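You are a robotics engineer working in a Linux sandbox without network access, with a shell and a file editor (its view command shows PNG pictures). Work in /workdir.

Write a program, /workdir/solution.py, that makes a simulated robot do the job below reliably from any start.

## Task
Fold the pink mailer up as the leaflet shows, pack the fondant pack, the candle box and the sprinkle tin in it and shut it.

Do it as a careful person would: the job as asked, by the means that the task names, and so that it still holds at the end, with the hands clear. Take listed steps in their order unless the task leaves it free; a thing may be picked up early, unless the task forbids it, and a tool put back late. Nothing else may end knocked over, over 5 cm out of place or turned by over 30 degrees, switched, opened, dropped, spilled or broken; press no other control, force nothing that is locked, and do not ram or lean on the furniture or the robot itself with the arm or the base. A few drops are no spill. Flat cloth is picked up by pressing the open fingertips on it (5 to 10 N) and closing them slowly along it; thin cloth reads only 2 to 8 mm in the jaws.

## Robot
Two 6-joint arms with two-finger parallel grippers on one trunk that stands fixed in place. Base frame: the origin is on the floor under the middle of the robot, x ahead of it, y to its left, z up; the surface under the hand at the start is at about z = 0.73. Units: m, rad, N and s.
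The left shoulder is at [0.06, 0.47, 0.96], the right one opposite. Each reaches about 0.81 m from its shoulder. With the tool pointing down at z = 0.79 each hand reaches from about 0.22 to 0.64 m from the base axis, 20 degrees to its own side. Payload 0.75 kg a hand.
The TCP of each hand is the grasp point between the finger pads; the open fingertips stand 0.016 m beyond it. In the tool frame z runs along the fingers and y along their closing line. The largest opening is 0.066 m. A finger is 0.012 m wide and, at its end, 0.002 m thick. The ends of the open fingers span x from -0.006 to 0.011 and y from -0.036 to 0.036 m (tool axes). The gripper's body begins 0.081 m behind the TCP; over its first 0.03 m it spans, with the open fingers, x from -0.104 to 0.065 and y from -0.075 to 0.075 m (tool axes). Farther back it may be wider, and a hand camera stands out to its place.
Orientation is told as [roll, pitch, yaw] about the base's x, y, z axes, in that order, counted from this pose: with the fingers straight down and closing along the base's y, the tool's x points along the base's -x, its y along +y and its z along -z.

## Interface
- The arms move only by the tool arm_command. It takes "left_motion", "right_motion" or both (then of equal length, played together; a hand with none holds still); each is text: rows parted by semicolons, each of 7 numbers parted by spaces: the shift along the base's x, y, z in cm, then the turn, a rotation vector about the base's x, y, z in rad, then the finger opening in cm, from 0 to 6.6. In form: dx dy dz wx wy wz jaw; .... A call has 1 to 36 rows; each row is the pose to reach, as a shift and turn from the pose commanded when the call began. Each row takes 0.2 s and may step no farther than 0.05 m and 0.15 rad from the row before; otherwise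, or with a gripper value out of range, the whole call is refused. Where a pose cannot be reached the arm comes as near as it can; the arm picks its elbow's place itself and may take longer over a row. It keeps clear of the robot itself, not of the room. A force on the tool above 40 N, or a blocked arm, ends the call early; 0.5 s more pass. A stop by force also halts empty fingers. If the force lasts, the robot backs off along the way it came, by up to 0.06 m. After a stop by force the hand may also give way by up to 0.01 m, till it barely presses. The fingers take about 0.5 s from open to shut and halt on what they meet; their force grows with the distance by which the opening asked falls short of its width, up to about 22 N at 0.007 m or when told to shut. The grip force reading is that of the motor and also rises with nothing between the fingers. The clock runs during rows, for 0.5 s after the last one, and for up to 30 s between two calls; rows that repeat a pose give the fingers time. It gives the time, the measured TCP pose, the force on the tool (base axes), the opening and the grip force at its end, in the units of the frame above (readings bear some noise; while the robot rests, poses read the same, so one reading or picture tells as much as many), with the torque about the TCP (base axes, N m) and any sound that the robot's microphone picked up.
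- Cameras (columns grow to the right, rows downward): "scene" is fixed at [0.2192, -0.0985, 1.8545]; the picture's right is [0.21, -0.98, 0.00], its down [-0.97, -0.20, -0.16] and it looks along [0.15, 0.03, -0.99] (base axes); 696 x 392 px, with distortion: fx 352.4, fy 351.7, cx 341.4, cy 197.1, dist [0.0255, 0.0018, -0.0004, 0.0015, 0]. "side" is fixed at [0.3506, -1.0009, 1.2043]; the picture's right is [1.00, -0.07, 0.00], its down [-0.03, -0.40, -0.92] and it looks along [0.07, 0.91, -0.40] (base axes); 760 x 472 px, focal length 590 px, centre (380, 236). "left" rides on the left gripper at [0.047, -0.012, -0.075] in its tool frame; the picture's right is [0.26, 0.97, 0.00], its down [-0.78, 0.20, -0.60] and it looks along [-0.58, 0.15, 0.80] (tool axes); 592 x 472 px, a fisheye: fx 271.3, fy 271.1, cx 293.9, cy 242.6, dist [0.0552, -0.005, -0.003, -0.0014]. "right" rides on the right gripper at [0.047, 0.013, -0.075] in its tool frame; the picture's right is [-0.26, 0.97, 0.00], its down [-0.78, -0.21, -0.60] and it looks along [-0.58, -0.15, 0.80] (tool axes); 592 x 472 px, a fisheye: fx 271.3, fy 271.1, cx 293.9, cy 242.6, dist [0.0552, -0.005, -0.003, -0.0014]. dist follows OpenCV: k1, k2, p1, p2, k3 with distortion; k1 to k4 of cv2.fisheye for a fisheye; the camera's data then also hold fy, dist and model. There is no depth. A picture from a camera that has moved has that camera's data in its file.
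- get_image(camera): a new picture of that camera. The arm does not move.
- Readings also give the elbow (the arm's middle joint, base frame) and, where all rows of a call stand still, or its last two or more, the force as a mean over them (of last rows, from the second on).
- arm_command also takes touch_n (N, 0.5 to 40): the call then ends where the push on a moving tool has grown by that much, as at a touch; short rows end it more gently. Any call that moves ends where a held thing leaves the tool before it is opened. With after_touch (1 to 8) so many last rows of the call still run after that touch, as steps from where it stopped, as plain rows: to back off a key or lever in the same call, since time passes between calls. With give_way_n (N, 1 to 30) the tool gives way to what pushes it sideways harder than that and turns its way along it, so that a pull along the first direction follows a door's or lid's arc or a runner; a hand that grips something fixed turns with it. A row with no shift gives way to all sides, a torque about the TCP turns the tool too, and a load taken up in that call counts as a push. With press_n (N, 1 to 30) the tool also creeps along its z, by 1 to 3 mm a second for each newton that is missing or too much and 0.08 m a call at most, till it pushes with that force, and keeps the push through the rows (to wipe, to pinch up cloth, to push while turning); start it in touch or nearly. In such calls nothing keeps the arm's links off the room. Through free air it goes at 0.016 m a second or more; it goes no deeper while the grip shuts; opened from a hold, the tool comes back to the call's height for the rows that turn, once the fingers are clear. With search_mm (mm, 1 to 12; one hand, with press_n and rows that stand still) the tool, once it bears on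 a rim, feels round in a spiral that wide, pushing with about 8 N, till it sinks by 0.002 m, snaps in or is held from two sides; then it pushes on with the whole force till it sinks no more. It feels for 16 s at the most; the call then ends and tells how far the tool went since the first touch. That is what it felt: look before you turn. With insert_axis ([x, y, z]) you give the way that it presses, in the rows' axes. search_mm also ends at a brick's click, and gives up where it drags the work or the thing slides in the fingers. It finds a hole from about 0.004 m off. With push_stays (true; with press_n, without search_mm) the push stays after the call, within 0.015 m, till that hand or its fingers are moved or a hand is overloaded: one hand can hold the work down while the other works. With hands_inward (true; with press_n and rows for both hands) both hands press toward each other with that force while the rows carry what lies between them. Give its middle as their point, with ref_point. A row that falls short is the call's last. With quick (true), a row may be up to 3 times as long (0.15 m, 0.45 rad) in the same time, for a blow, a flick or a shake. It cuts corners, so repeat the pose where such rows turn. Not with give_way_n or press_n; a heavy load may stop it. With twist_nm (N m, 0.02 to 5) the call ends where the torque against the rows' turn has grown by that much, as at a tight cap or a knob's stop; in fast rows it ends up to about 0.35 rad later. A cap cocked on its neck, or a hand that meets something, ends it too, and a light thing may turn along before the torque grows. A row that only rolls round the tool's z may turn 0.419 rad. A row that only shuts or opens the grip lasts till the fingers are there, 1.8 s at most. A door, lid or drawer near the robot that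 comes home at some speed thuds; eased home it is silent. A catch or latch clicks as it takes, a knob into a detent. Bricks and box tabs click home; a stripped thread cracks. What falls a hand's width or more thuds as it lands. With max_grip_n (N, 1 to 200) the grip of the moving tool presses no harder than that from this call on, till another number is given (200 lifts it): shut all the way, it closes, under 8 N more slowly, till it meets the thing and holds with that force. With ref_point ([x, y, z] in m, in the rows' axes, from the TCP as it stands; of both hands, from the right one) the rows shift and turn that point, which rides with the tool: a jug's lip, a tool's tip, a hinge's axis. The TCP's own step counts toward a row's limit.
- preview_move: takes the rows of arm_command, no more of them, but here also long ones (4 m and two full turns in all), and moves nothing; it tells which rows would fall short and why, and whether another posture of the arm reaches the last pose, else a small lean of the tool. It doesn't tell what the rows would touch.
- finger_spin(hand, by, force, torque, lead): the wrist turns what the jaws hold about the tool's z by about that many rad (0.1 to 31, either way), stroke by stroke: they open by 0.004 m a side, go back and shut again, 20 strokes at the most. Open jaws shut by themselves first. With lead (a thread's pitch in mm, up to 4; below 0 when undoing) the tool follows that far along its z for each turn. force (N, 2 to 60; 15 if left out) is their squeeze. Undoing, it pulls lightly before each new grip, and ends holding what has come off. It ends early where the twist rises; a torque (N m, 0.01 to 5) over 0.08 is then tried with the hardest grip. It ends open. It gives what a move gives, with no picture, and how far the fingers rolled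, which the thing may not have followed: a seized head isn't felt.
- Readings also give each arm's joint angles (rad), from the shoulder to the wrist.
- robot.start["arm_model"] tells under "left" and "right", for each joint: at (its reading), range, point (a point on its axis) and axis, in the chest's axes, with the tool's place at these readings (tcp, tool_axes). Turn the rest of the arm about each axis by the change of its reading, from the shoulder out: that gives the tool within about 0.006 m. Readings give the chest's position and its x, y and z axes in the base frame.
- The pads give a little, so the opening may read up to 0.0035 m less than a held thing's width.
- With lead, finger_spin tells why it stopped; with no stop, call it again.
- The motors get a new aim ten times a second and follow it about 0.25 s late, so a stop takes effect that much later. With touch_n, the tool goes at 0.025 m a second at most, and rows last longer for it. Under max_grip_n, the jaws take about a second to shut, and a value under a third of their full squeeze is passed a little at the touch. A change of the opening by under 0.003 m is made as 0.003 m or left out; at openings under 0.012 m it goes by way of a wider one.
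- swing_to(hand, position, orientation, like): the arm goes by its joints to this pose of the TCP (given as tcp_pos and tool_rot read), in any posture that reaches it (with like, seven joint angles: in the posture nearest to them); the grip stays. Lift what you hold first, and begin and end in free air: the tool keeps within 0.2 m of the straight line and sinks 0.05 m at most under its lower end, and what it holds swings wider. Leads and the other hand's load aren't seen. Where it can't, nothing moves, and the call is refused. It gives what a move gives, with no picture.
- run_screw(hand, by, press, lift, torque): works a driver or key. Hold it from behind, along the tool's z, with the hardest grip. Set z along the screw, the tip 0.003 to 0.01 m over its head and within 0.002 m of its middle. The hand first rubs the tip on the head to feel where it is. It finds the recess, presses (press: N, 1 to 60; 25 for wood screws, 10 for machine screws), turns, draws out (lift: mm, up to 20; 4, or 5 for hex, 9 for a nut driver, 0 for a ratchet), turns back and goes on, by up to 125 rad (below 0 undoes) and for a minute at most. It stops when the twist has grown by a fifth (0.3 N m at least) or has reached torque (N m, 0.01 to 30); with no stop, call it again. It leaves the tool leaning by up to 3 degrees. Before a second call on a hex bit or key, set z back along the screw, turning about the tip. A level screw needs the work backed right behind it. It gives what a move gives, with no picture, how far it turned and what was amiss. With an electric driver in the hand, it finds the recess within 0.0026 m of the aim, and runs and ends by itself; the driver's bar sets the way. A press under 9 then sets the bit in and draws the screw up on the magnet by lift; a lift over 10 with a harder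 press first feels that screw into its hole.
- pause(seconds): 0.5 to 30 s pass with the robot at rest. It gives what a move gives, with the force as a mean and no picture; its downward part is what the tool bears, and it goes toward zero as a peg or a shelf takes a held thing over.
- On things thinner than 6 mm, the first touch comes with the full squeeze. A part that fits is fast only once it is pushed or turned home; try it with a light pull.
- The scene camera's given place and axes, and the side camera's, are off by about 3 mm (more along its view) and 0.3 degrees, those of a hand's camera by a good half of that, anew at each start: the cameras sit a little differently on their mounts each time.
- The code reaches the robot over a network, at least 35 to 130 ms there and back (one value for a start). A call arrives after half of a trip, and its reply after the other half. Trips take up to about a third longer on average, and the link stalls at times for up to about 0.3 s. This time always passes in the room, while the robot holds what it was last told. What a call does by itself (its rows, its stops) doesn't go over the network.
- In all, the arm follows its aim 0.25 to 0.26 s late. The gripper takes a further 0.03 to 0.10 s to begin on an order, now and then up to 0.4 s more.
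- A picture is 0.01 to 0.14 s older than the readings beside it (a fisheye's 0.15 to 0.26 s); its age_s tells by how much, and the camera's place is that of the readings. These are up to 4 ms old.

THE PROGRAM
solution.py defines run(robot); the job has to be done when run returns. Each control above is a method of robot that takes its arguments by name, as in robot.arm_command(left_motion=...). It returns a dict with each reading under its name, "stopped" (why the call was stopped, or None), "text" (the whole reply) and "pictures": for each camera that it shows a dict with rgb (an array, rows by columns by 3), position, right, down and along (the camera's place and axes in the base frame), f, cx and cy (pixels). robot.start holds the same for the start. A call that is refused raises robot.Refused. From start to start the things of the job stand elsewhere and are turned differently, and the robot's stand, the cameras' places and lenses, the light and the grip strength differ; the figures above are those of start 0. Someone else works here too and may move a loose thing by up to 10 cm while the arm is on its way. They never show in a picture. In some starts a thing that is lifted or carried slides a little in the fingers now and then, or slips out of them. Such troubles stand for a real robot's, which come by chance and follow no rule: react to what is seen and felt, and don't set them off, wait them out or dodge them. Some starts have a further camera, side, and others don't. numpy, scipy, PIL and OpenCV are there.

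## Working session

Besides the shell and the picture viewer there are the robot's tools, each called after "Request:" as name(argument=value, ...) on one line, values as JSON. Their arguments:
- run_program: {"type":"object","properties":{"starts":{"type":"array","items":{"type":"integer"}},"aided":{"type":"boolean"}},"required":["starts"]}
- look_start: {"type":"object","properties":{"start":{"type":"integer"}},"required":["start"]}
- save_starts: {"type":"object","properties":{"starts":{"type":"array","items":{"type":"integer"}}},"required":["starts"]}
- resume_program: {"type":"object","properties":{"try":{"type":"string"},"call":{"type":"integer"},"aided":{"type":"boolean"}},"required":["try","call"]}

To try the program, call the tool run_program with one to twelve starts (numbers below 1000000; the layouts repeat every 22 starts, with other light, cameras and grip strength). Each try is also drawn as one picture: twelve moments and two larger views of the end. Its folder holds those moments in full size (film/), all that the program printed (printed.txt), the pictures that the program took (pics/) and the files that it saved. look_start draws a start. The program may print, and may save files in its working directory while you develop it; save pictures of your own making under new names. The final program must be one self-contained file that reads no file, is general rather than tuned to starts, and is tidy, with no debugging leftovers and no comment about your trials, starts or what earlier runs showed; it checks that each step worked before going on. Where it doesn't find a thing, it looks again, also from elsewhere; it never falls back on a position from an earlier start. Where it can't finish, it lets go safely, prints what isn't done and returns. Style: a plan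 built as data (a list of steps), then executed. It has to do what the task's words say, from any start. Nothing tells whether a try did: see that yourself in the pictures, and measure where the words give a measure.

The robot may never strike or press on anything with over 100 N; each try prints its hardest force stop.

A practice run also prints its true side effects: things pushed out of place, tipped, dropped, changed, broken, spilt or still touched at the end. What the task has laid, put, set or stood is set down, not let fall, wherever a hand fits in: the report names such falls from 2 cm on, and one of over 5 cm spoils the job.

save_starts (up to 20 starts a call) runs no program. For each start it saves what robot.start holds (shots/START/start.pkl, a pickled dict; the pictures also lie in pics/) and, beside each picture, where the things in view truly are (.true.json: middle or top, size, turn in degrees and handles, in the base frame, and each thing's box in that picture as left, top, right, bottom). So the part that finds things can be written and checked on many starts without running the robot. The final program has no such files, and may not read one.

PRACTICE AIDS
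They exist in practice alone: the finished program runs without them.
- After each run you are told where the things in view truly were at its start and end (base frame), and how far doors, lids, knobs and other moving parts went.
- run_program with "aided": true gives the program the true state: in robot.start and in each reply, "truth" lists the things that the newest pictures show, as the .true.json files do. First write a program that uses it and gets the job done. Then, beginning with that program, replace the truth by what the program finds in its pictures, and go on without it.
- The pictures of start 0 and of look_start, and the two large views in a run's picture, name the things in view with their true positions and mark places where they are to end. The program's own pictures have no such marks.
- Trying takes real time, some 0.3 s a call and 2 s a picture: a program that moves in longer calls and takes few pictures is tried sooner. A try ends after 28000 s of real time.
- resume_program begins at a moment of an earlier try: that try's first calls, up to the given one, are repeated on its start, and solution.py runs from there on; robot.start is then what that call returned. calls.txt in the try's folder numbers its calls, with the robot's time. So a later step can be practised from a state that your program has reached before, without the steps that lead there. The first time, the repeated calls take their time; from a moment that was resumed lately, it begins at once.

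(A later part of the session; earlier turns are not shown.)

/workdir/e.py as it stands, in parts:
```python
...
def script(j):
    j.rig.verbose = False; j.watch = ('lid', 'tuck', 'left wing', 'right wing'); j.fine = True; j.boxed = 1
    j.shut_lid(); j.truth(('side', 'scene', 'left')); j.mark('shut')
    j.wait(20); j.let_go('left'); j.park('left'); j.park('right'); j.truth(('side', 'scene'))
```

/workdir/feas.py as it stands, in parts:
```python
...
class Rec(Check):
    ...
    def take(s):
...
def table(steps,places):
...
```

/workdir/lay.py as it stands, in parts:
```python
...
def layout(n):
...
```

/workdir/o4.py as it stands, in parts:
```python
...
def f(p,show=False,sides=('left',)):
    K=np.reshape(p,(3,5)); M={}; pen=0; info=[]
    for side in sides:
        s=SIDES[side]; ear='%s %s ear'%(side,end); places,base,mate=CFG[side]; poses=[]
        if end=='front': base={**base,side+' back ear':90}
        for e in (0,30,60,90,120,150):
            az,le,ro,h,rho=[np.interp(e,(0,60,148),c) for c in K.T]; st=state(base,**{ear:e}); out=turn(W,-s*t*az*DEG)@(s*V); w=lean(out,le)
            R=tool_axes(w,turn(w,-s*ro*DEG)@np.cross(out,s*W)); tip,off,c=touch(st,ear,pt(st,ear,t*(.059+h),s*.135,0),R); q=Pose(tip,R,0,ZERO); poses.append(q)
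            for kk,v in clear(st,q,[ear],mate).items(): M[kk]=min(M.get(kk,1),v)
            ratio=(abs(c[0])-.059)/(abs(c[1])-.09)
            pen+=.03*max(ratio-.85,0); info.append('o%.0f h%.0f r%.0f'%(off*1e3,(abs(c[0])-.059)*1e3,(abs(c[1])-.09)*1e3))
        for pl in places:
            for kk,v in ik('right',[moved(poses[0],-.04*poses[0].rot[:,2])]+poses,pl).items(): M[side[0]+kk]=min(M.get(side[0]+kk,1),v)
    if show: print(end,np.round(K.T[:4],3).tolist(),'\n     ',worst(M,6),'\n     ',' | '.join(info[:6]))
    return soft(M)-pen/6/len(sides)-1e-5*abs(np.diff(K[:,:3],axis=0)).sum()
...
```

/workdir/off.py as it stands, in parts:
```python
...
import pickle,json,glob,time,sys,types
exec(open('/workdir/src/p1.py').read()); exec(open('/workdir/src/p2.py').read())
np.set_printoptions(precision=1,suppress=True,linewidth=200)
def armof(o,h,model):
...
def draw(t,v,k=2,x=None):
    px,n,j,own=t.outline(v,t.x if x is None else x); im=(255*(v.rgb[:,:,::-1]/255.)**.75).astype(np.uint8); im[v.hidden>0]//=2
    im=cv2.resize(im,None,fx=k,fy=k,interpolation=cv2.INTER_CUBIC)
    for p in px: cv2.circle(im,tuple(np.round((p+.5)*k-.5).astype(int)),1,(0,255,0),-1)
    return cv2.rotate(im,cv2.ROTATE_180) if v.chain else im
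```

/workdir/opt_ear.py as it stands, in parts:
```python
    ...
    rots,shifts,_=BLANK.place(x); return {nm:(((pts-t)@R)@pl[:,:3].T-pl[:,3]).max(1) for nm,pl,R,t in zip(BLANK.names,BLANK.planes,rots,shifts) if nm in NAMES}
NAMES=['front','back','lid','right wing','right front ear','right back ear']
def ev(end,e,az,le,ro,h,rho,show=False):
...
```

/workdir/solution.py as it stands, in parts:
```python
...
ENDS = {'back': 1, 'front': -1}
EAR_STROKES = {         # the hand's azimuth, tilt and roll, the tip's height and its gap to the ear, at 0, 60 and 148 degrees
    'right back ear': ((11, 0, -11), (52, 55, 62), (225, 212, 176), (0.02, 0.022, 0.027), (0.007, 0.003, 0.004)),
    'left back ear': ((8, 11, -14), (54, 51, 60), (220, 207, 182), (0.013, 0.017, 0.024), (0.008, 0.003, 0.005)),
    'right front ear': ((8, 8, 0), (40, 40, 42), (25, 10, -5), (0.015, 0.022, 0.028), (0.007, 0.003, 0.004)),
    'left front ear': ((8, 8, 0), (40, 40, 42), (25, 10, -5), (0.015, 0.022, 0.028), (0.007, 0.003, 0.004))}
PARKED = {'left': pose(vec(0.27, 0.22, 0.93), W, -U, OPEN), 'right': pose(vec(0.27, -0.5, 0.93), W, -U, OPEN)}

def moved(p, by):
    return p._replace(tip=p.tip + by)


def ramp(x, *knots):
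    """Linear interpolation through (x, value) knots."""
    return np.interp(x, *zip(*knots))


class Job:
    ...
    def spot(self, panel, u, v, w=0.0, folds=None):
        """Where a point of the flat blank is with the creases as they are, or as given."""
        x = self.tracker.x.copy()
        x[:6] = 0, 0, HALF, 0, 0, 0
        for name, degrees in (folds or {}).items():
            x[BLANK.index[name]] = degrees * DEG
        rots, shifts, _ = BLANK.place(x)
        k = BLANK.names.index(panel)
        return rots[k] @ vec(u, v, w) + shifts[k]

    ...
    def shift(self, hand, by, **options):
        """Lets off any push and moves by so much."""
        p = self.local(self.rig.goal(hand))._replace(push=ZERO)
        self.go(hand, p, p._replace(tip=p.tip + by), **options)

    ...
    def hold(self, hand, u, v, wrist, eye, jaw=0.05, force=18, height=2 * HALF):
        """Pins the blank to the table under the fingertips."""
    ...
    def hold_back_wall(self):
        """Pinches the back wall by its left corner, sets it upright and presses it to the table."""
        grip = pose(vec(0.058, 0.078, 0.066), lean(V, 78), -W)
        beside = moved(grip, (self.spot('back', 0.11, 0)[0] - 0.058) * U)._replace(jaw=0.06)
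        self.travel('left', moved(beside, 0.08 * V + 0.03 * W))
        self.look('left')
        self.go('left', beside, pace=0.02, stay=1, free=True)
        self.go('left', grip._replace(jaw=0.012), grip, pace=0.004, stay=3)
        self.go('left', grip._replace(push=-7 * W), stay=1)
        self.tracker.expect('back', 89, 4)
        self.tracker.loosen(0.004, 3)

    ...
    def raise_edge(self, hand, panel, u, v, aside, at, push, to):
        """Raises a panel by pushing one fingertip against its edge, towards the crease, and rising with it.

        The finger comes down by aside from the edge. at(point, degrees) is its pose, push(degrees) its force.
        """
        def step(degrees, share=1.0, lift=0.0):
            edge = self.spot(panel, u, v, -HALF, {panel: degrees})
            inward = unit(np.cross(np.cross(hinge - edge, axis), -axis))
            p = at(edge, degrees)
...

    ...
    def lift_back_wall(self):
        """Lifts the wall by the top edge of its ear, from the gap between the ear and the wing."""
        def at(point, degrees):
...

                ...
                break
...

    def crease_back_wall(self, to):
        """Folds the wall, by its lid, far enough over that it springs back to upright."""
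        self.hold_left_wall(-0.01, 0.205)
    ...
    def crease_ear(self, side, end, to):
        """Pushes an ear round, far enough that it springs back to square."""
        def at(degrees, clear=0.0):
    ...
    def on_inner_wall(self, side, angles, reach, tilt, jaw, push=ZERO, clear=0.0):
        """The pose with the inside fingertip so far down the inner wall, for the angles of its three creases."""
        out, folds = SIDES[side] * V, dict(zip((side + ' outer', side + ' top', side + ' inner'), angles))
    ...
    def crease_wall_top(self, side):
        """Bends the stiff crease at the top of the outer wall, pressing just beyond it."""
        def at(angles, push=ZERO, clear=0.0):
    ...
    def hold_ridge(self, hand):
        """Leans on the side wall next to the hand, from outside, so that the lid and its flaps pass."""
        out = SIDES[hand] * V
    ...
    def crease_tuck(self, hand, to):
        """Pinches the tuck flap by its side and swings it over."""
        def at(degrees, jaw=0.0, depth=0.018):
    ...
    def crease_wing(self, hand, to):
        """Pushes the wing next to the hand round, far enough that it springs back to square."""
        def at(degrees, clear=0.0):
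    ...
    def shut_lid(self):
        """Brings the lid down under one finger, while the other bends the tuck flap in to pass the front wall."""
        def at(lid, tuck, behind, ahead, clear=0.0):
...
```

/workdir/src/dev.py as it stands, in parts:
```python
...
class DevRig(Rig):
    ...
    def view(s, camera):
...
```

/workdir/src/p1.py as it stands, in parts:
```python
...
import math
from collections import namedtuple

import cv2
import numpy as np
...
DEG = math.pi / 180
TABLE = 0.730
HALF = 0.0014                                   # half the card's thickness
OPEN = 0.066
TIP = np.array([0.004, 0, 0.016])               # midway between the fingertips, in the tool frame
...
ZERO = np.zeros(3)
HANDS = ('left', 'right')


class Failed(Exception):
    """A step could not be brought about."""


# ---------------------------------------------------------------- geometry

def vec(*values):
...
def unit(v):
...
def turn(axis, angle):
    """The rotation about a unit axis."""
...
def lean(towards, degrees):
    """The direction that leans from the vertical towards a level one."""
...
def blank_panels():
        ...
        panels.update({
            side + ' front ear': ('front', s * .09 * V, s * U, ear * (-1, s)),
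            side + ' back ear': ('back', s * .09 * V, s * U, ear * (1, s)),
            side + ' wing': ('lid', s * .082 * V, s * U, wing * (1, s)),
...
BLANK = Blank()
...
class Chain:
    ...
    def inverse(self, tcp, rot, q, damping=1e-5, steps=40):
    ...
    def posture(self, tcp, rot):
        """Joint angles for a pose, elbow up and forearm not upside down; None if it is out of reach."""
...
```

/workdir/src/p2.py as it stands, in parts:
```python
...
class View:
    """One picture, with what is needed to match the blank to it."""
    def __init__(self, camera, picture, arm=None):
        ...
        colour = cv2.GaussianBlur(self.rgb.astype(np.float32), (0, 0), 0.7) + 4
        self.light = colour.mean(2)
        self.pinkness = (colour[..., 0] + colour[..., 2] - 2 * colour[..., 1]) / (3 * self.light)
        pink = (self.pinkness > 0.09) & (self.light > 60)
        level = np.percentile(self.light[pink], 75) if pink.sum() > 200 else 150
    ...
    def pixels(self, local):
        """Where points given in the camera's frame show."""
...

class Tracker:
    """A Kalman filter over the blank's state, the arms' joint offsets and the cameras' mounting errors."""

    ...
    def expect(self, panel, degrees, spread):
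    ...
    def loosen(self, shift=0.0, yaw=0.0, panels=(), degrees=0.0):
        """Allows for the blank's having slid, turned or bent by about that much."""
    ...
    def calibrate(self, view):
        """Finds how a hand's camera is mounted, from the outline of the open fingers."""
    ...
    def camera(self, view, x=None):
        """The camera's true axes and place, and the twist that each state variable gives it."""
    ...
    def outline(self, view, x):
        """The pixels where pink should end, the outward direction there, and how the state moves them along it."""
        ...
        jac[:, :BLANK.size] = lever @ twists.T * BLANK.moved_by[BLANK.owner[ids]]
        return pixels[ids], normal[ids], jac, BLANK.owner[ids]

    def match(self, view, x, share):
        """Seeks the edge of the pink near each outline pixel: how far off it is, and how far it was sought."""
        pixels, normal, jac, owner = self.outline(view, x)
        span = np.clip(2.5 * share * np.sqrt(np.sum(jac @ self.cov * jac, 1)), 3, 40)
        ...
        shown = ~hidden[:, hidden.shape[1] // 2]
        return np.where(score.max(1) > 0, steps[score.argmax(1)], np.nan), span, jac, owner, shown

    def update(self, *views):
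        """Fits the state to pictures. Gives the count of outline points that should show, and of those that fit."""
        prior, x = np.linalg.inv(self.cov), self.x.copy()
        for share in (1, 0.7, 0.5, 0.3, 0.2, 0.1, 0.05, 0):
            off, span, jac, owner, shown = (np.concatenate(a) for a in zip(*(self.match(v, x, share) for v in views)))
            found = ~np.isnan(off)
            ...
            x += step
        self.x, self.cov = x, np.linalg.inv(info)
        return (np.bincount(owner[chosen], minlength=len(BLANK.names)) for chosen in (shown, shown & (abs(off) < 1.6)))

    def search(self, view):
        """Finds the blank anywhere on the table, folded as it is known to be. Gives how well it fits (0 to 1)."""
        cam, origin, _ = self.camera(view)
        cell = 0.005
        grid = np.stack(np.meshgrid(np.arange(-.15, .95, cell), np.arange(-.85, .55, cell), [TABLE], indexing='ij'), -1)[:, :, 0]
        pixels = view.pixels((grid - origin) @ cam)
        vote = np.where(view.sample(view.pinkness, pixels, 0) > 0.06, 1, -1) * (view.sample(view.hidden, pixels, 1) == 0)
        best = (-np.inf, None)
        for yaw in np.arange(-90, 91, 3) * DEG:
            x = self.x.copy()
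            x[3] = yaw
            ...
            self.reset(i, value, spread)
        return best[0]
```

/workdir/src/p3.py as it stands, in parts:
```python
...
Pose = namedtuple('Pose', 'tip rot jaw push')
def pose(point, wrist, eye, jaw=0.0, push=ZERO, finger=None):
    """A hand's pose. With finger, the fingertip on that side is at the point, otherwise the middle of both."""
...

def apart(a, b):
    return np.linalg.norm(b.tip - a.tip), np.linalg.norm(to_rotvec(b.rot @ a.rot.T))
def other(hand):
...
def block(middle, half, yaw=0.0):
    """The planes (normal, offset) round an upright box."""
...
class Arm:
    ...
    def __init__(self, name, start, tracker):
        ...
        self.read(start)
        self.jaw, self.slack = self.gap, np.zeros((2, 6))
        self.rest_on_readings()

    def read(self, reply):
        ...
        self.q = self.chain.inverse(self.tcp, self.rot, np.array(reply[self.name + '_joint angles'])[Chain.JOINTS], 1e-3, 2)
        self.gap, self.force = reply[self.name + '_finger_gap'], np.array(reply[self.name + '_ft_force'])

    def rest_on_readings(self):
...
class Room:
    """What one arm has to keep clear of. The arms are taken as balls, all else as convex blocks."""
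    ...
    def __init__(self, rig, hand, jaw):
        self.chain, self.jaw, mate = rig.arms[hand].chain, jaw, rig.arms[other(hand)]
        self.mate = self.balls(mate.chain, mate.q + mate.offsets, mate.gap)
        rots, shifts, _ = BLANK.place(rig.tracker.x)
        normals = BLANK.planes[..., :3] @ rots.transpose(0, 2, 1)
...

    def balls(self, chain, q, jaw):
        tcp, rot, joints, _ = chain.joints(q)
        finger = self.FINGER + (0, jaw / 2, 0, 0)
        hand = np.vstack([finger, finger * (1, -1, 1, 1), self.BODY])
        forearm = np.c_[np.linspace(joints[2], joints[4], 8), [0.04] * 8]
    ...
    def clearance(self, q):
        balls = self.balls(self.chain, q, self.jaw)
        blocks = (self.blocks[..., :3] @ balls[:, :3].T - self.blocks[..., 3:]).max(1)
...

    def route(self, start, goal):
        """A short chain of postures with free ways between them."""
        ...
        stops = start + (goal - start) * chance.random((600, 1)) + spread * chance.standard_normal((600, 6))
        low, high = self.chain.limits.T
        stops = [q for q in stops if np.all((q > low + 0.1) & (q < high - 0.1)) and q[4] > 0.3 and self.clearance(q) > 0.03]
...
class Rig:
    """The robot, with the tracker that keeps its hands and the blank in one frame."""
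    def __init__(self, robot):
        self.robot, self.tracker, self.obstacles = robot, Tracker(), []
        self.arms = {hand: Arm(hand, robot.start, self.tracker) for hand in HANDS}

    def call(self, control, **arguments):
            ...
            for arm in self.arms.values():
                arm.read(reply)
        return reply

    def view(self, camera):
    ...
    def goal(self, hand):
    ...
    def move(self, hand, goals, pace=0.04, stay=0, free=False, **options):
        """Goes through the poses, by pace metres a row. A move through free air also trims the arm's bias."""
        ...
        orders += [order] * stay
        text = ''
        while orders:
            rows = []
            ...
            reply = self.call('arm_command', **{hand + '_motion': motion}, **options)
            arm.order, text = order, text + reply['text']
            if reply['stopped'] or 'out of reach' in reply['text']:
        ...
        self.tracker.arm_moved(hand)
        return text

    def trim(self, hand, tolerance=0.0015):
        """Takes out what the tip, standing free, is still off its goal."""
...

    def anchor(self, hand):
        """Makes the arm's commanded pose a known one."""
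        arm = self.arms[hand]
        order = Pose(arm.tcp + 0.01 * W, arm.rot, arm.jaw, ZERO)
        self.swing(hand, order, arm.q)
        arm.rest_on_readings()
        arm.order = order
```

```bash
cd /workdir && cp -r src src_ctx6 && python3 - <<'E'
s=open('src/p1.py').read()
s=s.replace('''HANDS = ('left', 'right')

''','''HANDS = ('left', 'right')

Good = namedtuple('Good', 'length width hues saturation')
GOODS = {'candle box': Good(0.085, 0.045, (195, 235), 0.25), 'fondant pack': Good(0.075, 0.046, (68, 125), 0.22),
         'sprinkle tin': Good(0.05, 0.05, (39, 58), 0.46)}
GOODS_HEIGHT = 0.017
BOARD = np.array([0.065, 0.14, 0.008])          # half the width and length, and the height, of the board under the goods

''')
open('src/p1.py','w').write(s)

s=open('src/p2.py').read()
s=s.replace('''        self.light = colour.mean(2)
''','''        self.light = colour.mean(2)
        self.hue, self.saturation, _ = cv2.split(cv2.cvtColor(colour - 4, cv2.COLOR_RGB2HSV))
''')
s=s.replace('''        """Fits the state to pictures. Gives the count of outline points that should show, and of those that fit."""''','''        """Fits the state to pictures."""''')
s=s.replace('''        self.x, self.cov = x, np.linalg.inv(info)
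        return (np.bincount(owner[chosen], minlength=len(BLANK.names)) for chosen in (shown, shown & (abs(off) < 1.6)))
''','''        self.x, self.cov = x, np.linalg.inv(info)
        return Fit(np.sum(shown & (abs(off) < 1.6)), np.sum(shown & ~(abs(off) < 1.6)))

    def choose(self, views, guesses):
        """Fits the state from several guesses, each a change to the tracker, and keeps the one that fits best."""
        before, tried = (self.x, self.cov), []
        for guess in guesses:
            self.x, self.cov = (a.copy() for a in before)
            guess()
            tried.append((self.update(*views), self.x, self.cov))
        fit, self.x, self.cov = max(tried, key=lambda t: t[0].hits - t[0].misses)
        return fit
''')
s=s.replace('''class Tracker:
''','''Fit = namedtuple('Fit', 'hits misses')           # of the outline's points that should show


class Tracker:
''')
s=s.replace("off, span, jac, owner, shown = (np","off, span, jac, shown = (np").replace("np.nan), span, jac, owner, shown","np.nan), span, jac, shown")
s=s.replace("pixels, normal, jac, owner = self.outline(view, x)","pixels, normal, jac = self.outline(view, x)").replace("return pixels[ids], normal[ids], jac, BLANK.owner[ids]","return pixels[ids], normal[ids], jac")
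s=s.replace("folded as it is known to be. Gives how well it fits (0 to 1).","folded as it is known to be.")
s=s.replace("for yaw in np.arange(-90, 91, 3) * DEG:","for yaw in self.x[3] + np.arange(-90, 91, 3) * DEG:")
s=s.replace('''        return best[0]
''','''
    def sight(self, view, good, top):
        """Seeks a good whose top is at this height. Gives its place (x, y, yaw), if it shows whole."""
        cam, origin, _ = self.camera(view)
        coloured = (view.hue > good.hues[0]) & (view.hue < good.hues[1]) & (view.saturation > good.saturation) & (view.light > 35)
        rays = view.rays(np.argwhere(coloured)[:, ::-1].astype(float)) @ cam.T
        rays = rays[rays[:, 2] < -0.4]
        points = (origin + rays * (top - origin[2]) / rays[:, 2:])[:, :2]
        points = points[(points[:, 0] > 0.12) & (points[:, 0] < 0.72)]
        if len(points) < 25:
            return None
        some = points[::1 + len(points) // 400]
        middle = some[np.sum(np.linalg.norm(some[:, None] - some, axis=2) < 0.04, 1).argmax()]
        for radius in (0.08, 0.065, np.hypot(good.length, good.width) / 2 + 0.008):
            near = points[np.linalg.norm(points - middle, axis=1) < radius]
            middle = np.percentile(near, (3, 97), axis=0).mean(0)
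        angles = np.arange(72) * 5 * DEG
        normals = np.c_[np.cos(angles), np.sin(angles)]
        extent = np.percentile(near @ normals.T, 99.7, axis=0)
        shrink, basis, fits = GOODS_HEIGHT / (origin[2] - top + GOODS_HEIGHT), np.c_[normals, np.ones(72)], []
        for yaw in np.arange(180) * DEG:
            shape = good.length / 2 * abs(np.cos(angles - yaw)) + good.width / 2 * abs(np.sin(angles - yaw))
            if good.length == good.width:
                shape = np.full(72, good.width / 2)
            sides = shrink * np.maximum(0, normals @ (origin[:2] - middle) - shape)
            (x, y, bias), misfit = np.linalg.lstsq(basis, extent - shape - sides, rcond=None)[:2]
            fits.append((math.sqrt(misfit[0] / 72), abs(bias), x, y, yaw))
        misfit, bias, *place = min(fits)
        self.last = misfit, bias  # DEV
        return np.array(place) if misfit < 0.002 and bias < 0.0045 else None
''')
open('src/p2.py','w').write(s)
E
sed -i 's/px,n,j,own=t.outline/px,n,j=t.outline/' off.py
cat > g2.py <<'E'
from off import *
import json,glob,lay
for n in range(24):
    st=pickle.load(open('shots/%d/start.pkl'%n,'rb')); T=lay.layout(n)[0]; t=Tracker(); r='%2d'%n
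    vs=[View(c,st['pictures'][c],armof(st,c,st['arm_model']) if c!='scene' else None) for c in ('scene','left','right')]
    for v in vs[1:]: t.calibrate(v)
    t.search(vs[0]); t.update(vs[0]); t.update(*vs[1:])
    for v in vs[:2]:
        r+=' ||'
        for nm,g in GOODS.items():
            t.last=(9e-3,9e-3); p=t.sight(v,g,.755)
            if p is None: r+=' (%.1f %.1f)          '%(t.last[0]*1e3,t.last[1]*1e3)
            elif nm not in T: r+=' ?'
            else: e=(p[:2]-T[nm]['centre'][:2])*1e3; r+=' %3.0f %3.0f %3.0f [%.1f %.1f]'%(*e,((p[2]/DEG-T[nm]['yaw']+90)%180-90)*(nm[0]!='s'),t.last[0]*1e3,t.last[1]*1e3)
    print(r)
E
python3 g2.py
```

```text
 0 || (4.8 25.0)           (3.9 25.8)           (9.0 9.0)           ||  -3   2   0 [0.9 1.3]  -2   2   0 [1.1 2.1]  -2   2  -0 [0.7 1.2]
 1 ||  -2  -5   0 [1.3 2.0]  -3  -6   0 [1.3 1.3]  -1  -5  -0 [0.6 3.1] ||  -2  -6   0 [1.0 1.8]  -3  -7   2 [1.1 2.1]  -3  -6  -0 [0.5 1.6]
 2 ||  -2   0   1 [1.3 0.6]  -2   1   0 [1.2 2.0]  -2   0  -0 [0.6 4.0] || (5.9 11.0)            -2   0   0 [1.0 2.5]  -2   0  -0 [0.1 0.8]
 3 ||   5   6   1 [1.1 1.0]   3   5   2 [1.2 2.6]   4   4  -0 [0.7 2.8] ||   8   7  -1 [1.0 0.4]   4   7   0 [1.1 1.8]   4   6  -0 [0.4 0.8]
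 4 ||   1  -1   0 [1.2 1.0]   2  -0   0 [1.3 1.4]   1   0  -0 [0.4 1.4] ||  -1  -1   0 [1.0 1.1]   1  -1   0 [1.3 2.5]  -0  -1  -0 [0.4 2.9]
 5 ||   5   2  -1 [1.3 1.5]   3   2  -1 [1.2 1.1] (2.2 4.1)           || (4.3 6.0)             1   0  -1 [1.4 3.3]   1   1   0 [0.5 2.1]
 6 ||   2  -0   0 [1.0 0.4]   2  -0   0 [1.3 1.1]   2  -1   0 [0.5 1.1] ||   2  -1   1 [0.9 1.6]   2  -1   0 [1.0 2.4]   2  -0   0 [0.4 1.6]
 7 || (9.0 9.0)           (4.5 3.8)            -3   2   0 [0.8 0.8] ||  -3  -1  -1 [1.0 2.9]  -1   2   1 [1.1 2.6]  -1   5   0 [0.2 0.4]
 8 ||   4  -4   2 [1.4 2.5]   4  -4   2 [1.8 2.4]   3  -3   0 [0.8 1.8] ||   3  -3   2 [0.9 1.3]   3  -2   2 [1.0 2.1]   3  -1   0 [0.5 1.4]
 9 ||  -2  -2   0 [1.3 0.9]  -2  -2   1 [1.2 1.7]  -2  -2  -0 [0.5 2.8] ||  -3  -2   2 [0.9 1.5]  -3  -2   1 [1.2 2.6]  -3  -1  -0 [0.4 1.7]
10 || (5.6 14.8)           (5.7 6.9)           (9.0 9.0)           ||  -5   3   2 [1.1 2.1]  -4   3   1 [1.3 3.0]  -2   2  -0 [0.6 1.1]
11 ||   1  -3   0 [1.0 0.2] (4.7 6.6)           (9.0 9.0)           ||   2  -1   0 [0.7 0.9]   4  -2   0 [1.1 1.2]   5  -2   0 [0.4 0.6]
12 ||   1   1   0 [1.3 1.8] (4.8 10.8)           (9.0 9.0)           ||  -2   0   1 [1.0 2.4]  -2  -1   1 [1.0 2.4]  -0  -1  -0 [0.5 0.9]
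13 ||  -0   2   0 [1.2 1.8]  -0   1  -1 [1.3 1.8]  -1   2  -0 [0.9 0.5] ||  -3   2   1 [1.2 2.8]  -3   0   1 [1.3 3.0]  -1   0  -0 [0.5 1.8]
14 ||   1  -2   1 [1.2 0.9]   0  -3   1 [1.2 1.0]   2  -2  -0 [1.0 2.2] ||  -3  -5   2 [1.0 2.1]  -3  -6   1 [1.4 3.3]  -1  -6  -0 [0.8 1.8]
15 ||   2  -2  -1 [1.2 1.8]   3  -2   0 [1.5 2.4]   3  -2  -0 [0.7 1.9] ||   2  -3  -1 [0.9 0.9]   4  -4   1 [1.1 2.1]   4  -5  -0 [0.8 1.2]
16 ||  -3   2   1 [1.5 1.0]  -3   3   1 [1.6 2.2] (0.6 4.6)           ||  -3   2   0 [1.2 1.4]  -4   2   0 [1.3 2.4]  -4   1   0 [0.3 1.6]
17 || (3.7 24.7)           (3.7 7.4)             5   1   0 [0.3 3.7] ||   5  -0   0 [0.8 1.0]   5   1   0 [1.2 2.5]   5   1   0 [0.5 2.0]
18 ||  -2  -3  -4 [2.0 3.0] (4.0 5.2)            -1  -0  -0 [0.7 0.3] ||  -4  -1   1 [1.0 2.0]  -4  -1   0 [1.2 2.6]  -3  -0  -0 [0.4 1.3]
19 || (3.4 2.5)             2  -1  -1 [1.4 1.9]   3   0  -0 [0.6 2.8] ||   3  -2   0 [0.9 1.2]   2  -2   2 [1.0 2.7]   2  -1  -0 [0.6 1.3]
20 ||  -0  -2   2 [1.5 1.4] (3.0 24.2)           (2.6 2.6)           ||  -1  -5   0 [0.8 1.9]  -2  -5   0 [1.0 2.7]  -2  -4  -0 [0.4 1.9]
21 ||   1  -4  -1 [1.1 1.7] (3.6 5.3)           (9.0 9.0)           || (5.4 11.9)            -5  -4   0 [1.1 2.9]  -2  -3   0 [0.3 1.1]
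22 ||  -3  -1   0 [1.7 1.2] (4.1 3.9)           (1.8 5.0)           ||  -1  -2   0 [0.8 1.1]  -1  -2   0 [1.0 2.2]   0  -2  -0 [0.6 1.7]
23 ||  -1   1  -1 [1.3 1.4]  -2   0  -2 [1.4 1.6]  -1  -1  -0 [0.8 2.3] ||  -1   1   0 [0.7 1.2]  -1  -1   0 [1.0 2.0]  -0  -1  -0 [0.5 1.4]
```

```bash
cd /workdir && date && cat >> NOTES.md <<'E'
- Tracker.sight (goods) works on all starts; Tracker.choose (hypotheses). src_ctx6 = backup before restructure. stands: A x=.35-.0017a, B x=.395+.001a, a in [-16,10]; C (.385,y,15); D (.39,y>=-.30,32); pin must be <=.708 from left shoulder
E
python3 - <<'E'
s=open('/workdir/src/p2.py').read()
s=s.replace("misfit < 0.002 and bias < 0.0045","misfit < 0.0023 and bias < 0.005")
open('/workdir/src/p2.py','w').write(s)
s=open('/workdir/src/p3.py').read()
s=s.replace("""        self.jaw, self.slack = self.gap, np.zeros((2, 6))
""","""        self.jaw, self.slack = self.gap, np.zeros((2, 6))
        self.load = np.zeros((0, 4))            # what it holds, as balls in the tool frame
""")
s=s.replace("""        self.chain, self.jaw, mate = rig.arms[hand].chain, jaw, rig.arms[other(hand)]
        self.mate = self.balls(mate.chain, mate.q + mate.offsets, mate.gap)
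""","""        self.arm, self.jaw, mate = rig.arms[hand], jaw, rig.arms[other(hand)]
        self.mate = self.balls(mate, mate.q + mate.offsets, mate.gap)
""")
s=s.replace("""    def balls(self, chain, q, jaw):
        tcp, rot, joints, _ = chain.joints(q)""","""    def balls(self, arm, q, jaw):
        tcp, rot, joints, _ = arm.chain.joints(q)""")
s=s.replace("finger * (1, -1, 1, 1), self.BODY])","finger * (1, -1, 1, 1), self.BODY, arm.load])")
s=s.replace("balls = self.balls(self.chain, q, self.jaw)","balls = self.balls(self.arm, q, self.jaw)")
s=s.replace("low, high = self.chain.limits.T","low, high = self.arm.chain.limits.T")
s=s.replace('''    def route(self, start, goal):''','''    def ease(self, p):
        """How far (about in m) a pose is from the arm's limits and from the plate between the arms."""
        chain = self.arm.chain
        q = chain.posture(p.tip - p.rot @ TIP, p.rot)
        if q is None:
            return -1
        joints, balls, plate = chain.joints(q)[2], self.balls(self.arm, q, p.jaw), self.FIXED[1]
        return min(0.6 - np.linalg.norm(joints[4] - joints[1]), 0.2 * np.min(abs(chain.limits.T - q)), 0.1 * abs(q[4]),
                   np.min((plate[:, :3] @ balls[:, :3].T - plate[:, 3:]).max(0) - balls[:, 3]))

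    def route(self, start, goal):''')
s=s.replace("""        self.robot, self.tracker, self.obstacles = robot, Tracker(), []
""","""        self.robot, self.tracker, self.obstacles, self.clicks = robot, Tracker(), [], 0
""")
s=s.replace("""                arm.read(reply)
        return reply""","""                arm.read(reply)
            self.clicks += sum(line.count('click') for line in reply['text'].splitlines() if line.startswith('heard'))
        return reply""")
s=s.replace("        text = ''\n","").replace("arm.order, text = order, text + reply['text']","arm.order = order").replace("        return text\n","")
s=s.replace('''def apart(a, b):''','''def moved(p, by):
    return p._replace(tip=p.tip + by)


def apart(a, b):''')
s=s.replace('''    def anchor(self, hand):''','''    def easiest(self, choices):
        """Of pairs of a hand and a pose, the first that is easy for the arm, or else the least hard."""
        eases = [min(Room(self, hand, p.jaw).ease(p), 0.04) for hand, p in choices]
        return choices[int(np.argmax(eases))]

    def anchor(self, hand):''')
open('/workdir/src/p3.py','w').write(s)
E
cat > src/p4.py <<'E'


# ---------------------------------------------------------------- the job

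SIDES = {'left': 1, 'right': -1}
ENDS = {'back': 1, 'front': -1}
PARKED = {'left': pose(vec(0.27, 0.22, 0.93), W, -U, OPEN), 'right': pose(vec(0.27, -0.5, 0.93), W, -U, OPEN)}
LOOKOUTS = [pose(vec(x, y, 1.0), W, -U, OPEN) for x, y in ((0.33, 0.22), (0.33, 0.05), (0.42, 0.3), (0.28, -0.02))]
EAR_STROKES = {         # the hand's azimuth, tilt and roll, the tip's height and its gap to the ear, at 0, 60 and 148 degrees
    'right back ear': ((11, 0, -11), (52, 55, 62), (225, 212, 176), (0.02, 0.022, 0.027), (0.007, 0.003, 0.004)),
    'left back ear': ((8, 11, -14), (54, 51, 60), (220, 207, 182), (0.013, 0.017, 0.024), (0.008, 0.003, 0.005)),
    'right front ear': ((8, 8, 0), (40, 40, 42), (25, 10, -5), (0.015, 0.022, 0.028), (0.007, 0.003, 0.004)),
    'left front ear': ((8, 8, 0), (40, 40, 42), (25, 10, -5), (0.015, 0.022, 0.028), (0.007, 0.003, 0.004))}
SWIVELS = {             # the edge to push, the way to push it and the point that the blank then turns about
    'left': (vec(0.27, -0.078, 0), V, vec(-0.044, 0, 0)), 'right': (vec(0.056, -0.215, 0), -U, vec(0.06, 0.105, 0))}
PACKING_LEAN = 26


def ramp(x, *knots):
    """Linear interpolation through (x, value) knots."""
    return np.interp(x, *zip(*knots))


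def require(condition, trouble):
    if not condition:
        raise Failed(trouble)


class Job:
    """What the robot can do to the mailer and the goods. Poses are in the mailer's frame; a place is x, y and yaw."""

    def __init__(self, robot):
        self.rig = Rig(robot)
        self.tracker = self.rig.tracker
        self.holding = None                     # the hold that keeps the mailer still
        self.board = None
        self.goods = {}                         # where each good was last seen
        self.packed = {}                        # the middle of each packed good's top

    @property
    def place(self):
        return self.tracker.x[[0, 1, 3]]

    def placed(self, p, place=None):
        x, y, yaw = self.place if place is None else place
        rot = turn(W, yaw)
        return Pose(vec(x, y, TABLE) + rot @ p.tip, rot @ p.rot, p.jaw, rot @ p.push)

    def local(self, p):
        x, y, yaw = self.place
        rot = turn(W, -yaw)
        return Pose(rot @ (p.tip - vec(x, y, TABLE)), rot @ p.rot, p.jaw, rot @ p.push)

    def spot(self, panel, u, v, w=0.0, folds=None):
        """Where a point of the flat blank is with the creases as they are, or as given."""
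        x = self.tracker.x.copy()
        x[:6] = 0, 0, HALF, 0, 0, 0
        for name, degrees in (folds or {}).items():
            x[BLANK.index[name]] = degrees * DEG
        rots, shifts, _ = BLANK.place(x)
        k = BLANK.names.index(panel)
        return rots[k] @ vec(u, v, w) + shifts[k]

    def go(self, hand, *poses, **options):
        self.rig.move(hand, [self.placed(p) for p in poses], **options)

    def travel(self, hand, *poses):
        for p in poses:
            self.rig.travel(hand, self.placed(p))

    def shift(self, hand, by, **options):
        """Lets off any push and moves by so much."""
        p = self.local(self.rig.goal(hand))._replace(push=ZERO)
        self.go(hand, p, moved(p, by), **options)

    def park(self, *hands):
        for hand in hands:
            if apart(self.rig.goal(hand), PARKED[hand])[0] > 0.02:
                self.rig.travel(hand, PARKED[hand])

    def wait(self, seconds):
        self.rig.call('pause', seconds=seconds)

    def withdraw(self):
        """Lets go of everything and takes both hands away, from wherever they are."""
        for hand in sorted(HANDS, key=lambda hand: self.holding is not None and hand == self.holding.hand):
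            arm = self.rig.arms[hand]
            arm.rest_on_readings()
            self.rig.anchor(hand, 0.002)
            p = self.rig.goal(hand)._replace(jaw=min(arm.gap + 0.012 * (arm.squeeze > 3 and arm.gap > 0.001), OPEN))
            if p.tip[2] < 0.92:
                self.rig.move(hand, [p, p, moved(p, 0.025 * W - 0.055 * p.rot[:, 2])], pace=0.015, max_grip_n=200)
            arm.load = arm.load[:0]
        self.holding = None
        self.park('left', 'right')

    # ------------------------------------------------------------ looking

    def find_mailer(self):
        """Finds the mailer afresh, with the hands parked."""
        views = [self.rig.view(camera) for camera in ('scene', *HANDS)]
        for lookout in (None, *LOOKOUTS):
            if lookout:
                self.rig.travel('left', lookout)
                views[:2] = self.rig.view('scene'), self.rig.view('left')
            self.tracker.search(views[0])
            fit = self.tracker.update(views[0])
            if fit.hits > max(40, fit.misses):
                self.tracker.update(*views[1:])
                return
        raise Failed('the mailer is not to be seen')

    def look(self, *cameras):
        """Takes in new pictures, unless they fit badly. Then a mailer that nobody holds is sought anew."""
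        def search():
            self.tracker.search(scene)
            self.tracker.update(scene)

        views, before, state = [self.rig.view(camera) for camera in cameras], self.place, (self.tracker.x, self.tracker.cov)
        fit = self.tracker.update(*views)
        if fit.hits < fit.misses:
            self.tracker.x, self.tracker.cov = state
            if not self.holding:
                scene = self.rig.view('scene')
                self.tracker.choose([scene, *views], [lambda: None, search])
                require(np.all(abs(self.place - before) < (0.02, 0.02, 8 * DEG)), 'the mailer has been moved')
        return fit

    def measure(self, panel, low, high, cameras=('right', 'left', 'scene')):
        """Looks how far a crease is bent, which may be anything between low and high."""
        views = [self.rig.view(camera) for camera in cameras]
        self.tracker.choose(views, [partial(self.tracker.expect, panel, degrees, 6) for degrees in np.arange(low, high + 1, 11)])
        return self.tracker.angle(panel)

    def support(self, x, y):
        """The height of what a good rests on at a point outside the mailer."""
        if self.board is None:
            return TABLE + BOARD[2]
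        offset = turn(W, -self.board[2])[:2, :2] @ (vec(x, y) - self.board[:2])
        return TABLE + BOARD[2] * np.all(abs(offset) < BOARD[:2])

    def sight(self, view, name):
        place = self.tracker.sight(view, GOODS[name], TABLE + BOARD[2] + GOODS_HEIGHT)
        return None if place is None else self.tracker.sight(view, GOODS[name], self.support(*place[:2]) + GOODS_HEIGHT)

    def find_goods(self, *names):
        missing = list(names)
        for lookout in (None, *LOOKOUTS):
            if lookout:
                self.rig.travel('left', lookout)
            for camera in ('scene', 'left', 'right'):
                view = self.rig.view(camera)
                seen = {name: self.sight(view, name) for name in missing}
                self.goods.update({name: place for name, place in seen.items() if place is not None})
                missing = [name for name in missing if seen[name] is None]
                if not missing:
                    return self.note_obstacles()
        raise Failed('the %s is not to be seen' % missing[0])

    def note_obstacles(self):
        self.rig.obstacles = [block(vec(x, y, TABLE), (GOODS[name].length / 2, GOODS[name].width / 2, 0.026), yaw)
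                              for name, (x, y, yaw) in self.goods.items() if name not in self.packed]

    def survey(self):
        """Finds the mailer, the goods and the board that they lie on in a row."""
        for hand in HANDS:
            self.tracker.calibrate(self.rig.view(hand))
        self.find_mailer()
        self.find_goods(*GOODS)
        row = np.array(list(self.goods.values()))[:, :2]
        across = np.linalg.svd(row - row.mean(0))[2][1]
        self.board = vec(*row.mean(0), math.atan2(across[1], across[0]))

    # ------------------------------------------------------------ holding the mailer

    def press_on(self, hand, point, wrist, eye, jaw, force):
        """Pins the mailer to the table under the fingertips."""
        touch = pose(point + 0.005 * math.sqrt(1 - wrist[2] ** 2) * W, wrist, eye, jaw)
        self.travel(hand, moved(touch, 0.05 * (W + wrist)))
        self.look(hand)
        self.go(hand, moved(touch, 0.014 * W), free=True, stay=1)
        self.go(hand, touch, touch._replace(push=-force * W), pace=0.008, stay=1)
        self.tracker.loosen(0.002, 0.7)

    def let_go(self, hand):
        self.shift(hand, 0.05 * (W - self.local(self.rig.goal(hand)).rot[:, 2]))

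    def hold_flap(self, hand, u, v, tilt):
        towards = turn(W, 15 * DEG - self.place[2] / 2) @ V
        self.press_on(hand, vec(u, v, 2 * HALF), lean(towards, tilt), towards, 0.05, 18)

    def hold_finished_wall(self, hand):
        self.press_on(hand, vec(-0.024, -0.082, 0.072), lean(-V, 36), -V, 0.036, 15)

    def hold_ridge(self, hand):
        """Leans on the side wall next to the hand, from outside, so that the lid and its flaps pass."""
        out = SIDES[hand] * V
        self.press_on(hand, vec(-0.018, 0.0885 * out[1], 0.0745), lean(out, 66), W, 0.05, 16)

    def hold_back_wall(self, hand):
        """Pinches the back wall by its left corner, sets it upright and presses it to the table."""
        grip = pose(vec(0.058, 0.078, 0.066), lean(V, 78), -W)
        beside = moved(grip, (self.spot('back', 0.11, 0)[0] - 0.058) * U)._replace(jaw=0.06)
        self.travel(hand, moved(beside, 0.08 * V + 0.03 * W))
        self.look(hand)
        self.go(hand, beside, pace=0.02, stay=1, free=True)
        self.go(hand, grip._replace(jaw=0.012), grip, pace=0.004, stay=3)
        self.go(hand, grip._replace(push=-7 * W), stay=1)
        self.tracker.expect('back', 89, 4)
        self.tracker.loosen(0.004, 3)

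    def let_go_of_back_wall(self, hand):
        grip = self.local(self.rig.goal(hand))._replace(push=ZERO)
        self.go(hand, grip, grip._replace(jaw=0.04), stay=2)
        self.shift(hand, 0.08 * V + 0.03 * W, pace=0.02)

    # ------------------------------------------------------------ moving the mailer

    def slide(self, path, force, place):
        """Slides the right hand's fingertips along a level path, pressing down, which should bring the blank to a place."""
        self.rig.move('right', path, pace=0.008, stay=1, press_n=force, insert_axis=[0, 0, -1])
        self.tracker.x[[0, 1, 3]] = place
        self.let_go('right')
        self.rig.anchor('right')
        self.park('right')
        self.find_mailer()

    def drag(self, x, y):
        """Drags the blank under the fingertips, without turning it."""
        place, u = vec(x, y, self.place[2]), 0.095 if self.tracker.angle('back') < 5 else -0.02
        self.press_on('right', vec(u, 0, 2 * HALF), lean(-U, 10), U, 0.03, 4)
        held, way = self.rig.goal('right'), np.r_[place[:2] - self.place[:2], 0]
        self.slide([moved(held, f * way)._replace(push=held.push + 3 * unit(way)) for f in np.linspace(0, 1, 9)], 6, place)

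    def swivel(self, yaw):
        """Turns the flat blank by pushing one of its edges along the table."""
        def swung(point, angle):
            return pivot + turn(W, angle) @ (point - pivot)

        by = yaw - self.place[2]
        edge, way, pivot = SWIVELS['left' if by > 0 else 'right']
        eye = turn(W, -self.place[2]) @ -U
        self.press_on('right', edge - 0.016 * way, W, eye, 0, 2)
        path = [self.placed(pose(swung(edge - 0.004 * way, angle), W, eye, 0, -2 * W)) for angle in np.linspace(0, by, 9)]
        self.slide(path, 2, vec(*self.placed(pose(swung(ZERO, by), W, eye)).tip[:2], yaw))

    def carry(self, place):
        """Slides the box to a place by its front wall."""
        def path(grip):
            return [self.placed(moved(grip, lift * W), start + f * (place - start)) for f in np.linspace(0, 1, 13)]

        def roll(grip):
            q = chain.posture(path(grip)[0].tip - path(grip)[0].rot @ TIP, path(grip)[0].rot)
            rolls = []
            for p in path(grip) if q is not None else ():
                q = chain.inverse(p.tip - p.rot @ TIP, p.rot, q)
                rolls.append(abs(q[5]))
            return max(rolls, default=np.inf)

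        start, chain = self.place, self.rig.arms['right'].chain
        lift = 0.006 if self.tracker.angle('right outer') > 80 else 0.003
        grip = min((pose(self.spot('front', -0.107, 0.025), lean(-U, 5), eye) for eye in (V, -V)), key=roll)
        self.travel('right', moved(grip, 0.06 * W)._replace(jaw=0.03))
        self.look('right')
        self.go('right', grip._replace(jaw=0.03), stay=1, free=True)
        self.go('right', grip, stay=2)
        self.rig.move('right', path(grip), pace=0.015, stay=2)
        self.tracker.x[[0, 1, 3]] = place
        self.tracker.loosen(0.006, 4)
        self.tracker.expect('front', 86, 3)
        self.go('right', grip, grip._replace(jaw=0.03), stay=2)
        self.shift('right', 0.08 * W, stay=1)
        self.look('right', 'scene')

    # ------------------------------------------------------------ front and back wall

    def raise_edge(self, panel, u, v, aside, at, push, to):
        """Raises a panel by pushing one fingertip against its edge, towards the crease, and rising with it.

        The finger comes down by aside from the edge. at(point, degrees) is its pose, push(degrees) its force.
        """
        def step(degrees, share=1.0, lift=0.0):
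            edge = self.spot(panel, u, v, -HALF, {panel: degrees})
            inward = unit(np.cross(np.cross(hinge - edge, axis), -axis))
            p = at(edge, degrees)
            force = share * push(degrees) * inward + lift * np.cross(inward, axis)
            return self.tag(p._replace(tip=p.tip + depth * p.rot[:, 2], push=force), **{panel: degrees})

        _, hinge, axis, _ = BLANK.panels[panel]
        now = max(self.tracker.angle(panel), 0)
        depth = np.clip(self.spot(panel, u, v, -HALF)[2], 0, 0.007)
        met = step(now, 0)
        start, beside = moved(met, aside), moved(met, -0.003 * unit(step(now).push * (1, 1, 0)))
        self.travel('right', moved(start, 0.07 * W))
        self.look('right')
        self.go('right', moved(start, (0.012 + depth) * W), free=True, stay=2)
        self.look('right')
        if depth < 0.007:
            self.go('right', start, start._replace(push=-7 * W), pace=0.004, stay=2)
            self.tracker.touch(self.rig.arms['right'], TIP + (at(ZERO, now).tip @ -met.rot), TABLE)
        self.go('right', moved(start, 0.006 * W), moved(beside, 0.006 * W), pace=0.004, stay=1, free=True)
        self.rig.trim('right')
        self.go('right', beside._replace(push=-3 * W * (depth < 0.007)), pace=0.002, stay=2)
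        self.go('right', step(now, 0.5, -1), pace=0.002, stay=1)
        self.go('right', step(now), stay=2)
        self.go('right', *(step(now + 5 * k, 1, k) for k in (1, 2, 3)), pace=0.0015)
        self.go('right', *(step(d, 1, 3) for d in np.linspace(now + 20, to, 6)), pace=0.003)
        self.wait(6)
        self.go('right', step(0.8 * to, 0.8, 2), step(0.67 * to, 0.6, 1), step(0.55 * to, 0.3), pace=0.004)
        self.shift('right', 0.25 * aside + 0.03 * W, pace=0.01)
        self.tracker.loosen(0.005, 1.5)

    def lift_back_wall(self):
        """Lifts the wall by the top edge of its ear, from the gap between the ear and the wing."""
        def at(point, degrees):
            tilt, jaw = ramp(degrees, (25, 10), (65, -8)), ramp(degrees, (25, OPEN), (65, 0.045))
            return pose(point, lean(outward, tilt), np.cross(outward, W), jaw, finger=outward)

        outward = turn(W, -8 * DEG) @ U
        self.raise_edge('back', 0.1295, 0.103, vec(0.006, 0.013, 0), at, lambda d: ramp(d, (15, 15), (45, 10), (75, 6)), 62)
        self.tracker.loosen(0, 0, ('lid', 'left wing', 'left back ear'), 4)
        self.shift('right', vec(-0.01, -0.06, 0.06), stay=2)
        require(self.measure('back', 3, 36) > 18, 'the back wall slipped off the finger')

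    def crease_back_wall(self):
        """Folds the wall, by its lid, far enough over that it springs back to upright."""
        def at(degrees, clear=0.0):
            folds = {'back': degrees, 'lid': 0, 'tuck': 0}
            if degrees <= 105:
                point = self.spot('tuck', 0.314, 0.02, 0, folds) + vec(0.011 + clear, 0, -0.02)
            else:
                point = self.spot('tuck', ramp(degrees, (108, 0.294), (128, 0.19), (140, 0.16)), 0.02, -0.005 - clear, folds)
            wrist = unit(lean(-U - V, ramp(degrees, (35, 27), (80, 0))) + ramp(degrees, (95, 0), (125, 0.35), (160, 0)) * U)
            return self.tag(pose(point, wrist, -U, 0, (clear == 0) * ramp(degrees, (120, 0), (140, -3)) * W), back=degrees)

        now = self.tracker.angle('back') + 0.7 * self.tracker.angle('lid')
        first = at(now, 0.02)
        self.travel('right', moved(first, 0.05 * W))
        self.go('right', first, *(at(d) for d in np.linspace(now, 141, 20)), pace=0.02)
        self.wait(8)
        self.go('right', *(at(d, 0.015) for d in np.linspace(141, 72, 12)), pace=0.03)
        self.tracker.loosen(0.003, 1.5, ('lid', 'tuck'), 4)
        self.shift('right', 0.05 * W, stay=1)
        require(self.measure('back', 20, 90) > 66, 'the back wall does not stand')

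    def lift_front_wall(self):
        def at(point, degrees):
            return pose(point, lean(-U, ramp(degrees, (20, 7), (80, 12))), V, ramp(degrees, (25, OPEN), (70, 0.02)), finger=-U)

        self.raise_edge('front', -0.132, 0.075, -0.007 * U, at, lambda d: ramp(d, (15, 13), (45, 9), (75, 6)), 80)
        self.shift('right', vec(0.01, -0.06, 0.03), stay=2)
        require(self.measure('front', 3, 50) > 30, 'the front wall slipped off the finger')

    def crease_front_wall(self):
        def at(degrees, clear=0.0):
            if degrees <= 100:
                point = self.spot('front', -0.132, 0.035, 0, {'front': degrees}) + vec(-0.008 - clear, 0, -0.013)
            else:
                point = self.spot('front', -0.119, 0.035, -0.004 - clear, {'front': degrees})
            push = (clear == 0) * ramp(degrees, (120, 0), (140, -3)) * W
            return self.tag(pose(point, lean(-U, ramp(degrees, (60, 3), (130, 26))), -V, 0, push), front=degrees)

        now = self.tracker.angle('front')
        first = at(now, 0.008)
        self.travel('right', first._replace(tip=first.tip * (1, 1, 0) + 0.12 * W))
        self.look('right')
        self.go('right', first, *(at(d) for d in np.linspace(now, 146, 11)), pace=0.012)
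        self.wait(8)
        self.go('right', *(at(d, 0.008) for d in np.linspace(146, 80, 6)), pace=0.012)
        self.tracker.loosen(0.003, 1.5)
        self.shift('right', 0.07 * W, stay=1)
        require(self.measure('front', 40, 95) > 75, 'the front wall does not stand')

    # ------------------------------------------------------------ ears and side walls

    def crease_ear(self, side, end):
        """Pushes an ear round, far enough that it springs back to square."""
        def at(degrees, clear=0.0):
            azimuth, tilt, roll, height, gap = (np.interp(degrees, (0, 60, 148), row) for row in EAR_STROKES[ear])
            out = turn(W, -s * t * azimuth * DEG) @ (s * V)
            folds = {ear: degrees, end: wall + loose * (clear == 0) * ramp(degrees, (0, 0), (25, 5), (70, 2), (148, -14))}
            point, beyond = (self.spot(ear, t * (0.059 + height), s * 0.135, w, folds) for w in (-HALF - gap - clear, 1))
            eye = turn(lean(out, tilt), -s * roll * DEG) @ np.cross(out, s * W)
            return self.tag(pose(point, lean(out, tilt), eye, 0, (clear == 0) * 2.5 * unit(beyond - point)), **folds)

        s, t, ear, wall = SIDES[side], ENDS[end], '%s %s ear' % (side, end), self.tracker.angle(end)
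        now, loose = self.tracker.angle(ear), side == 'right' and wall > 68
        start = at(now, 0.012)
        self.travel('right', moved(start, -0.05 * start.rot[:, 2]))
        self.look('right')
        self.go('right', start, *(at(d) for d in np.linspace(now, 152, 12)), pace=0.01)
        self.wait(8)
        wall -= 14 * loose
        self.go('right', *(at(d, 0.006) for d in np.linspace(152, 70, 6)), pace=0.012)
        self.tracker.expect(end, wall, 2 + 4 * loose)
        self.tracker.loosen(0.003, 1.5, ('lid', side + ' wing'), 3)
        self.shift('right', -0.06 * at(70).rot[:, 2], stay=2)
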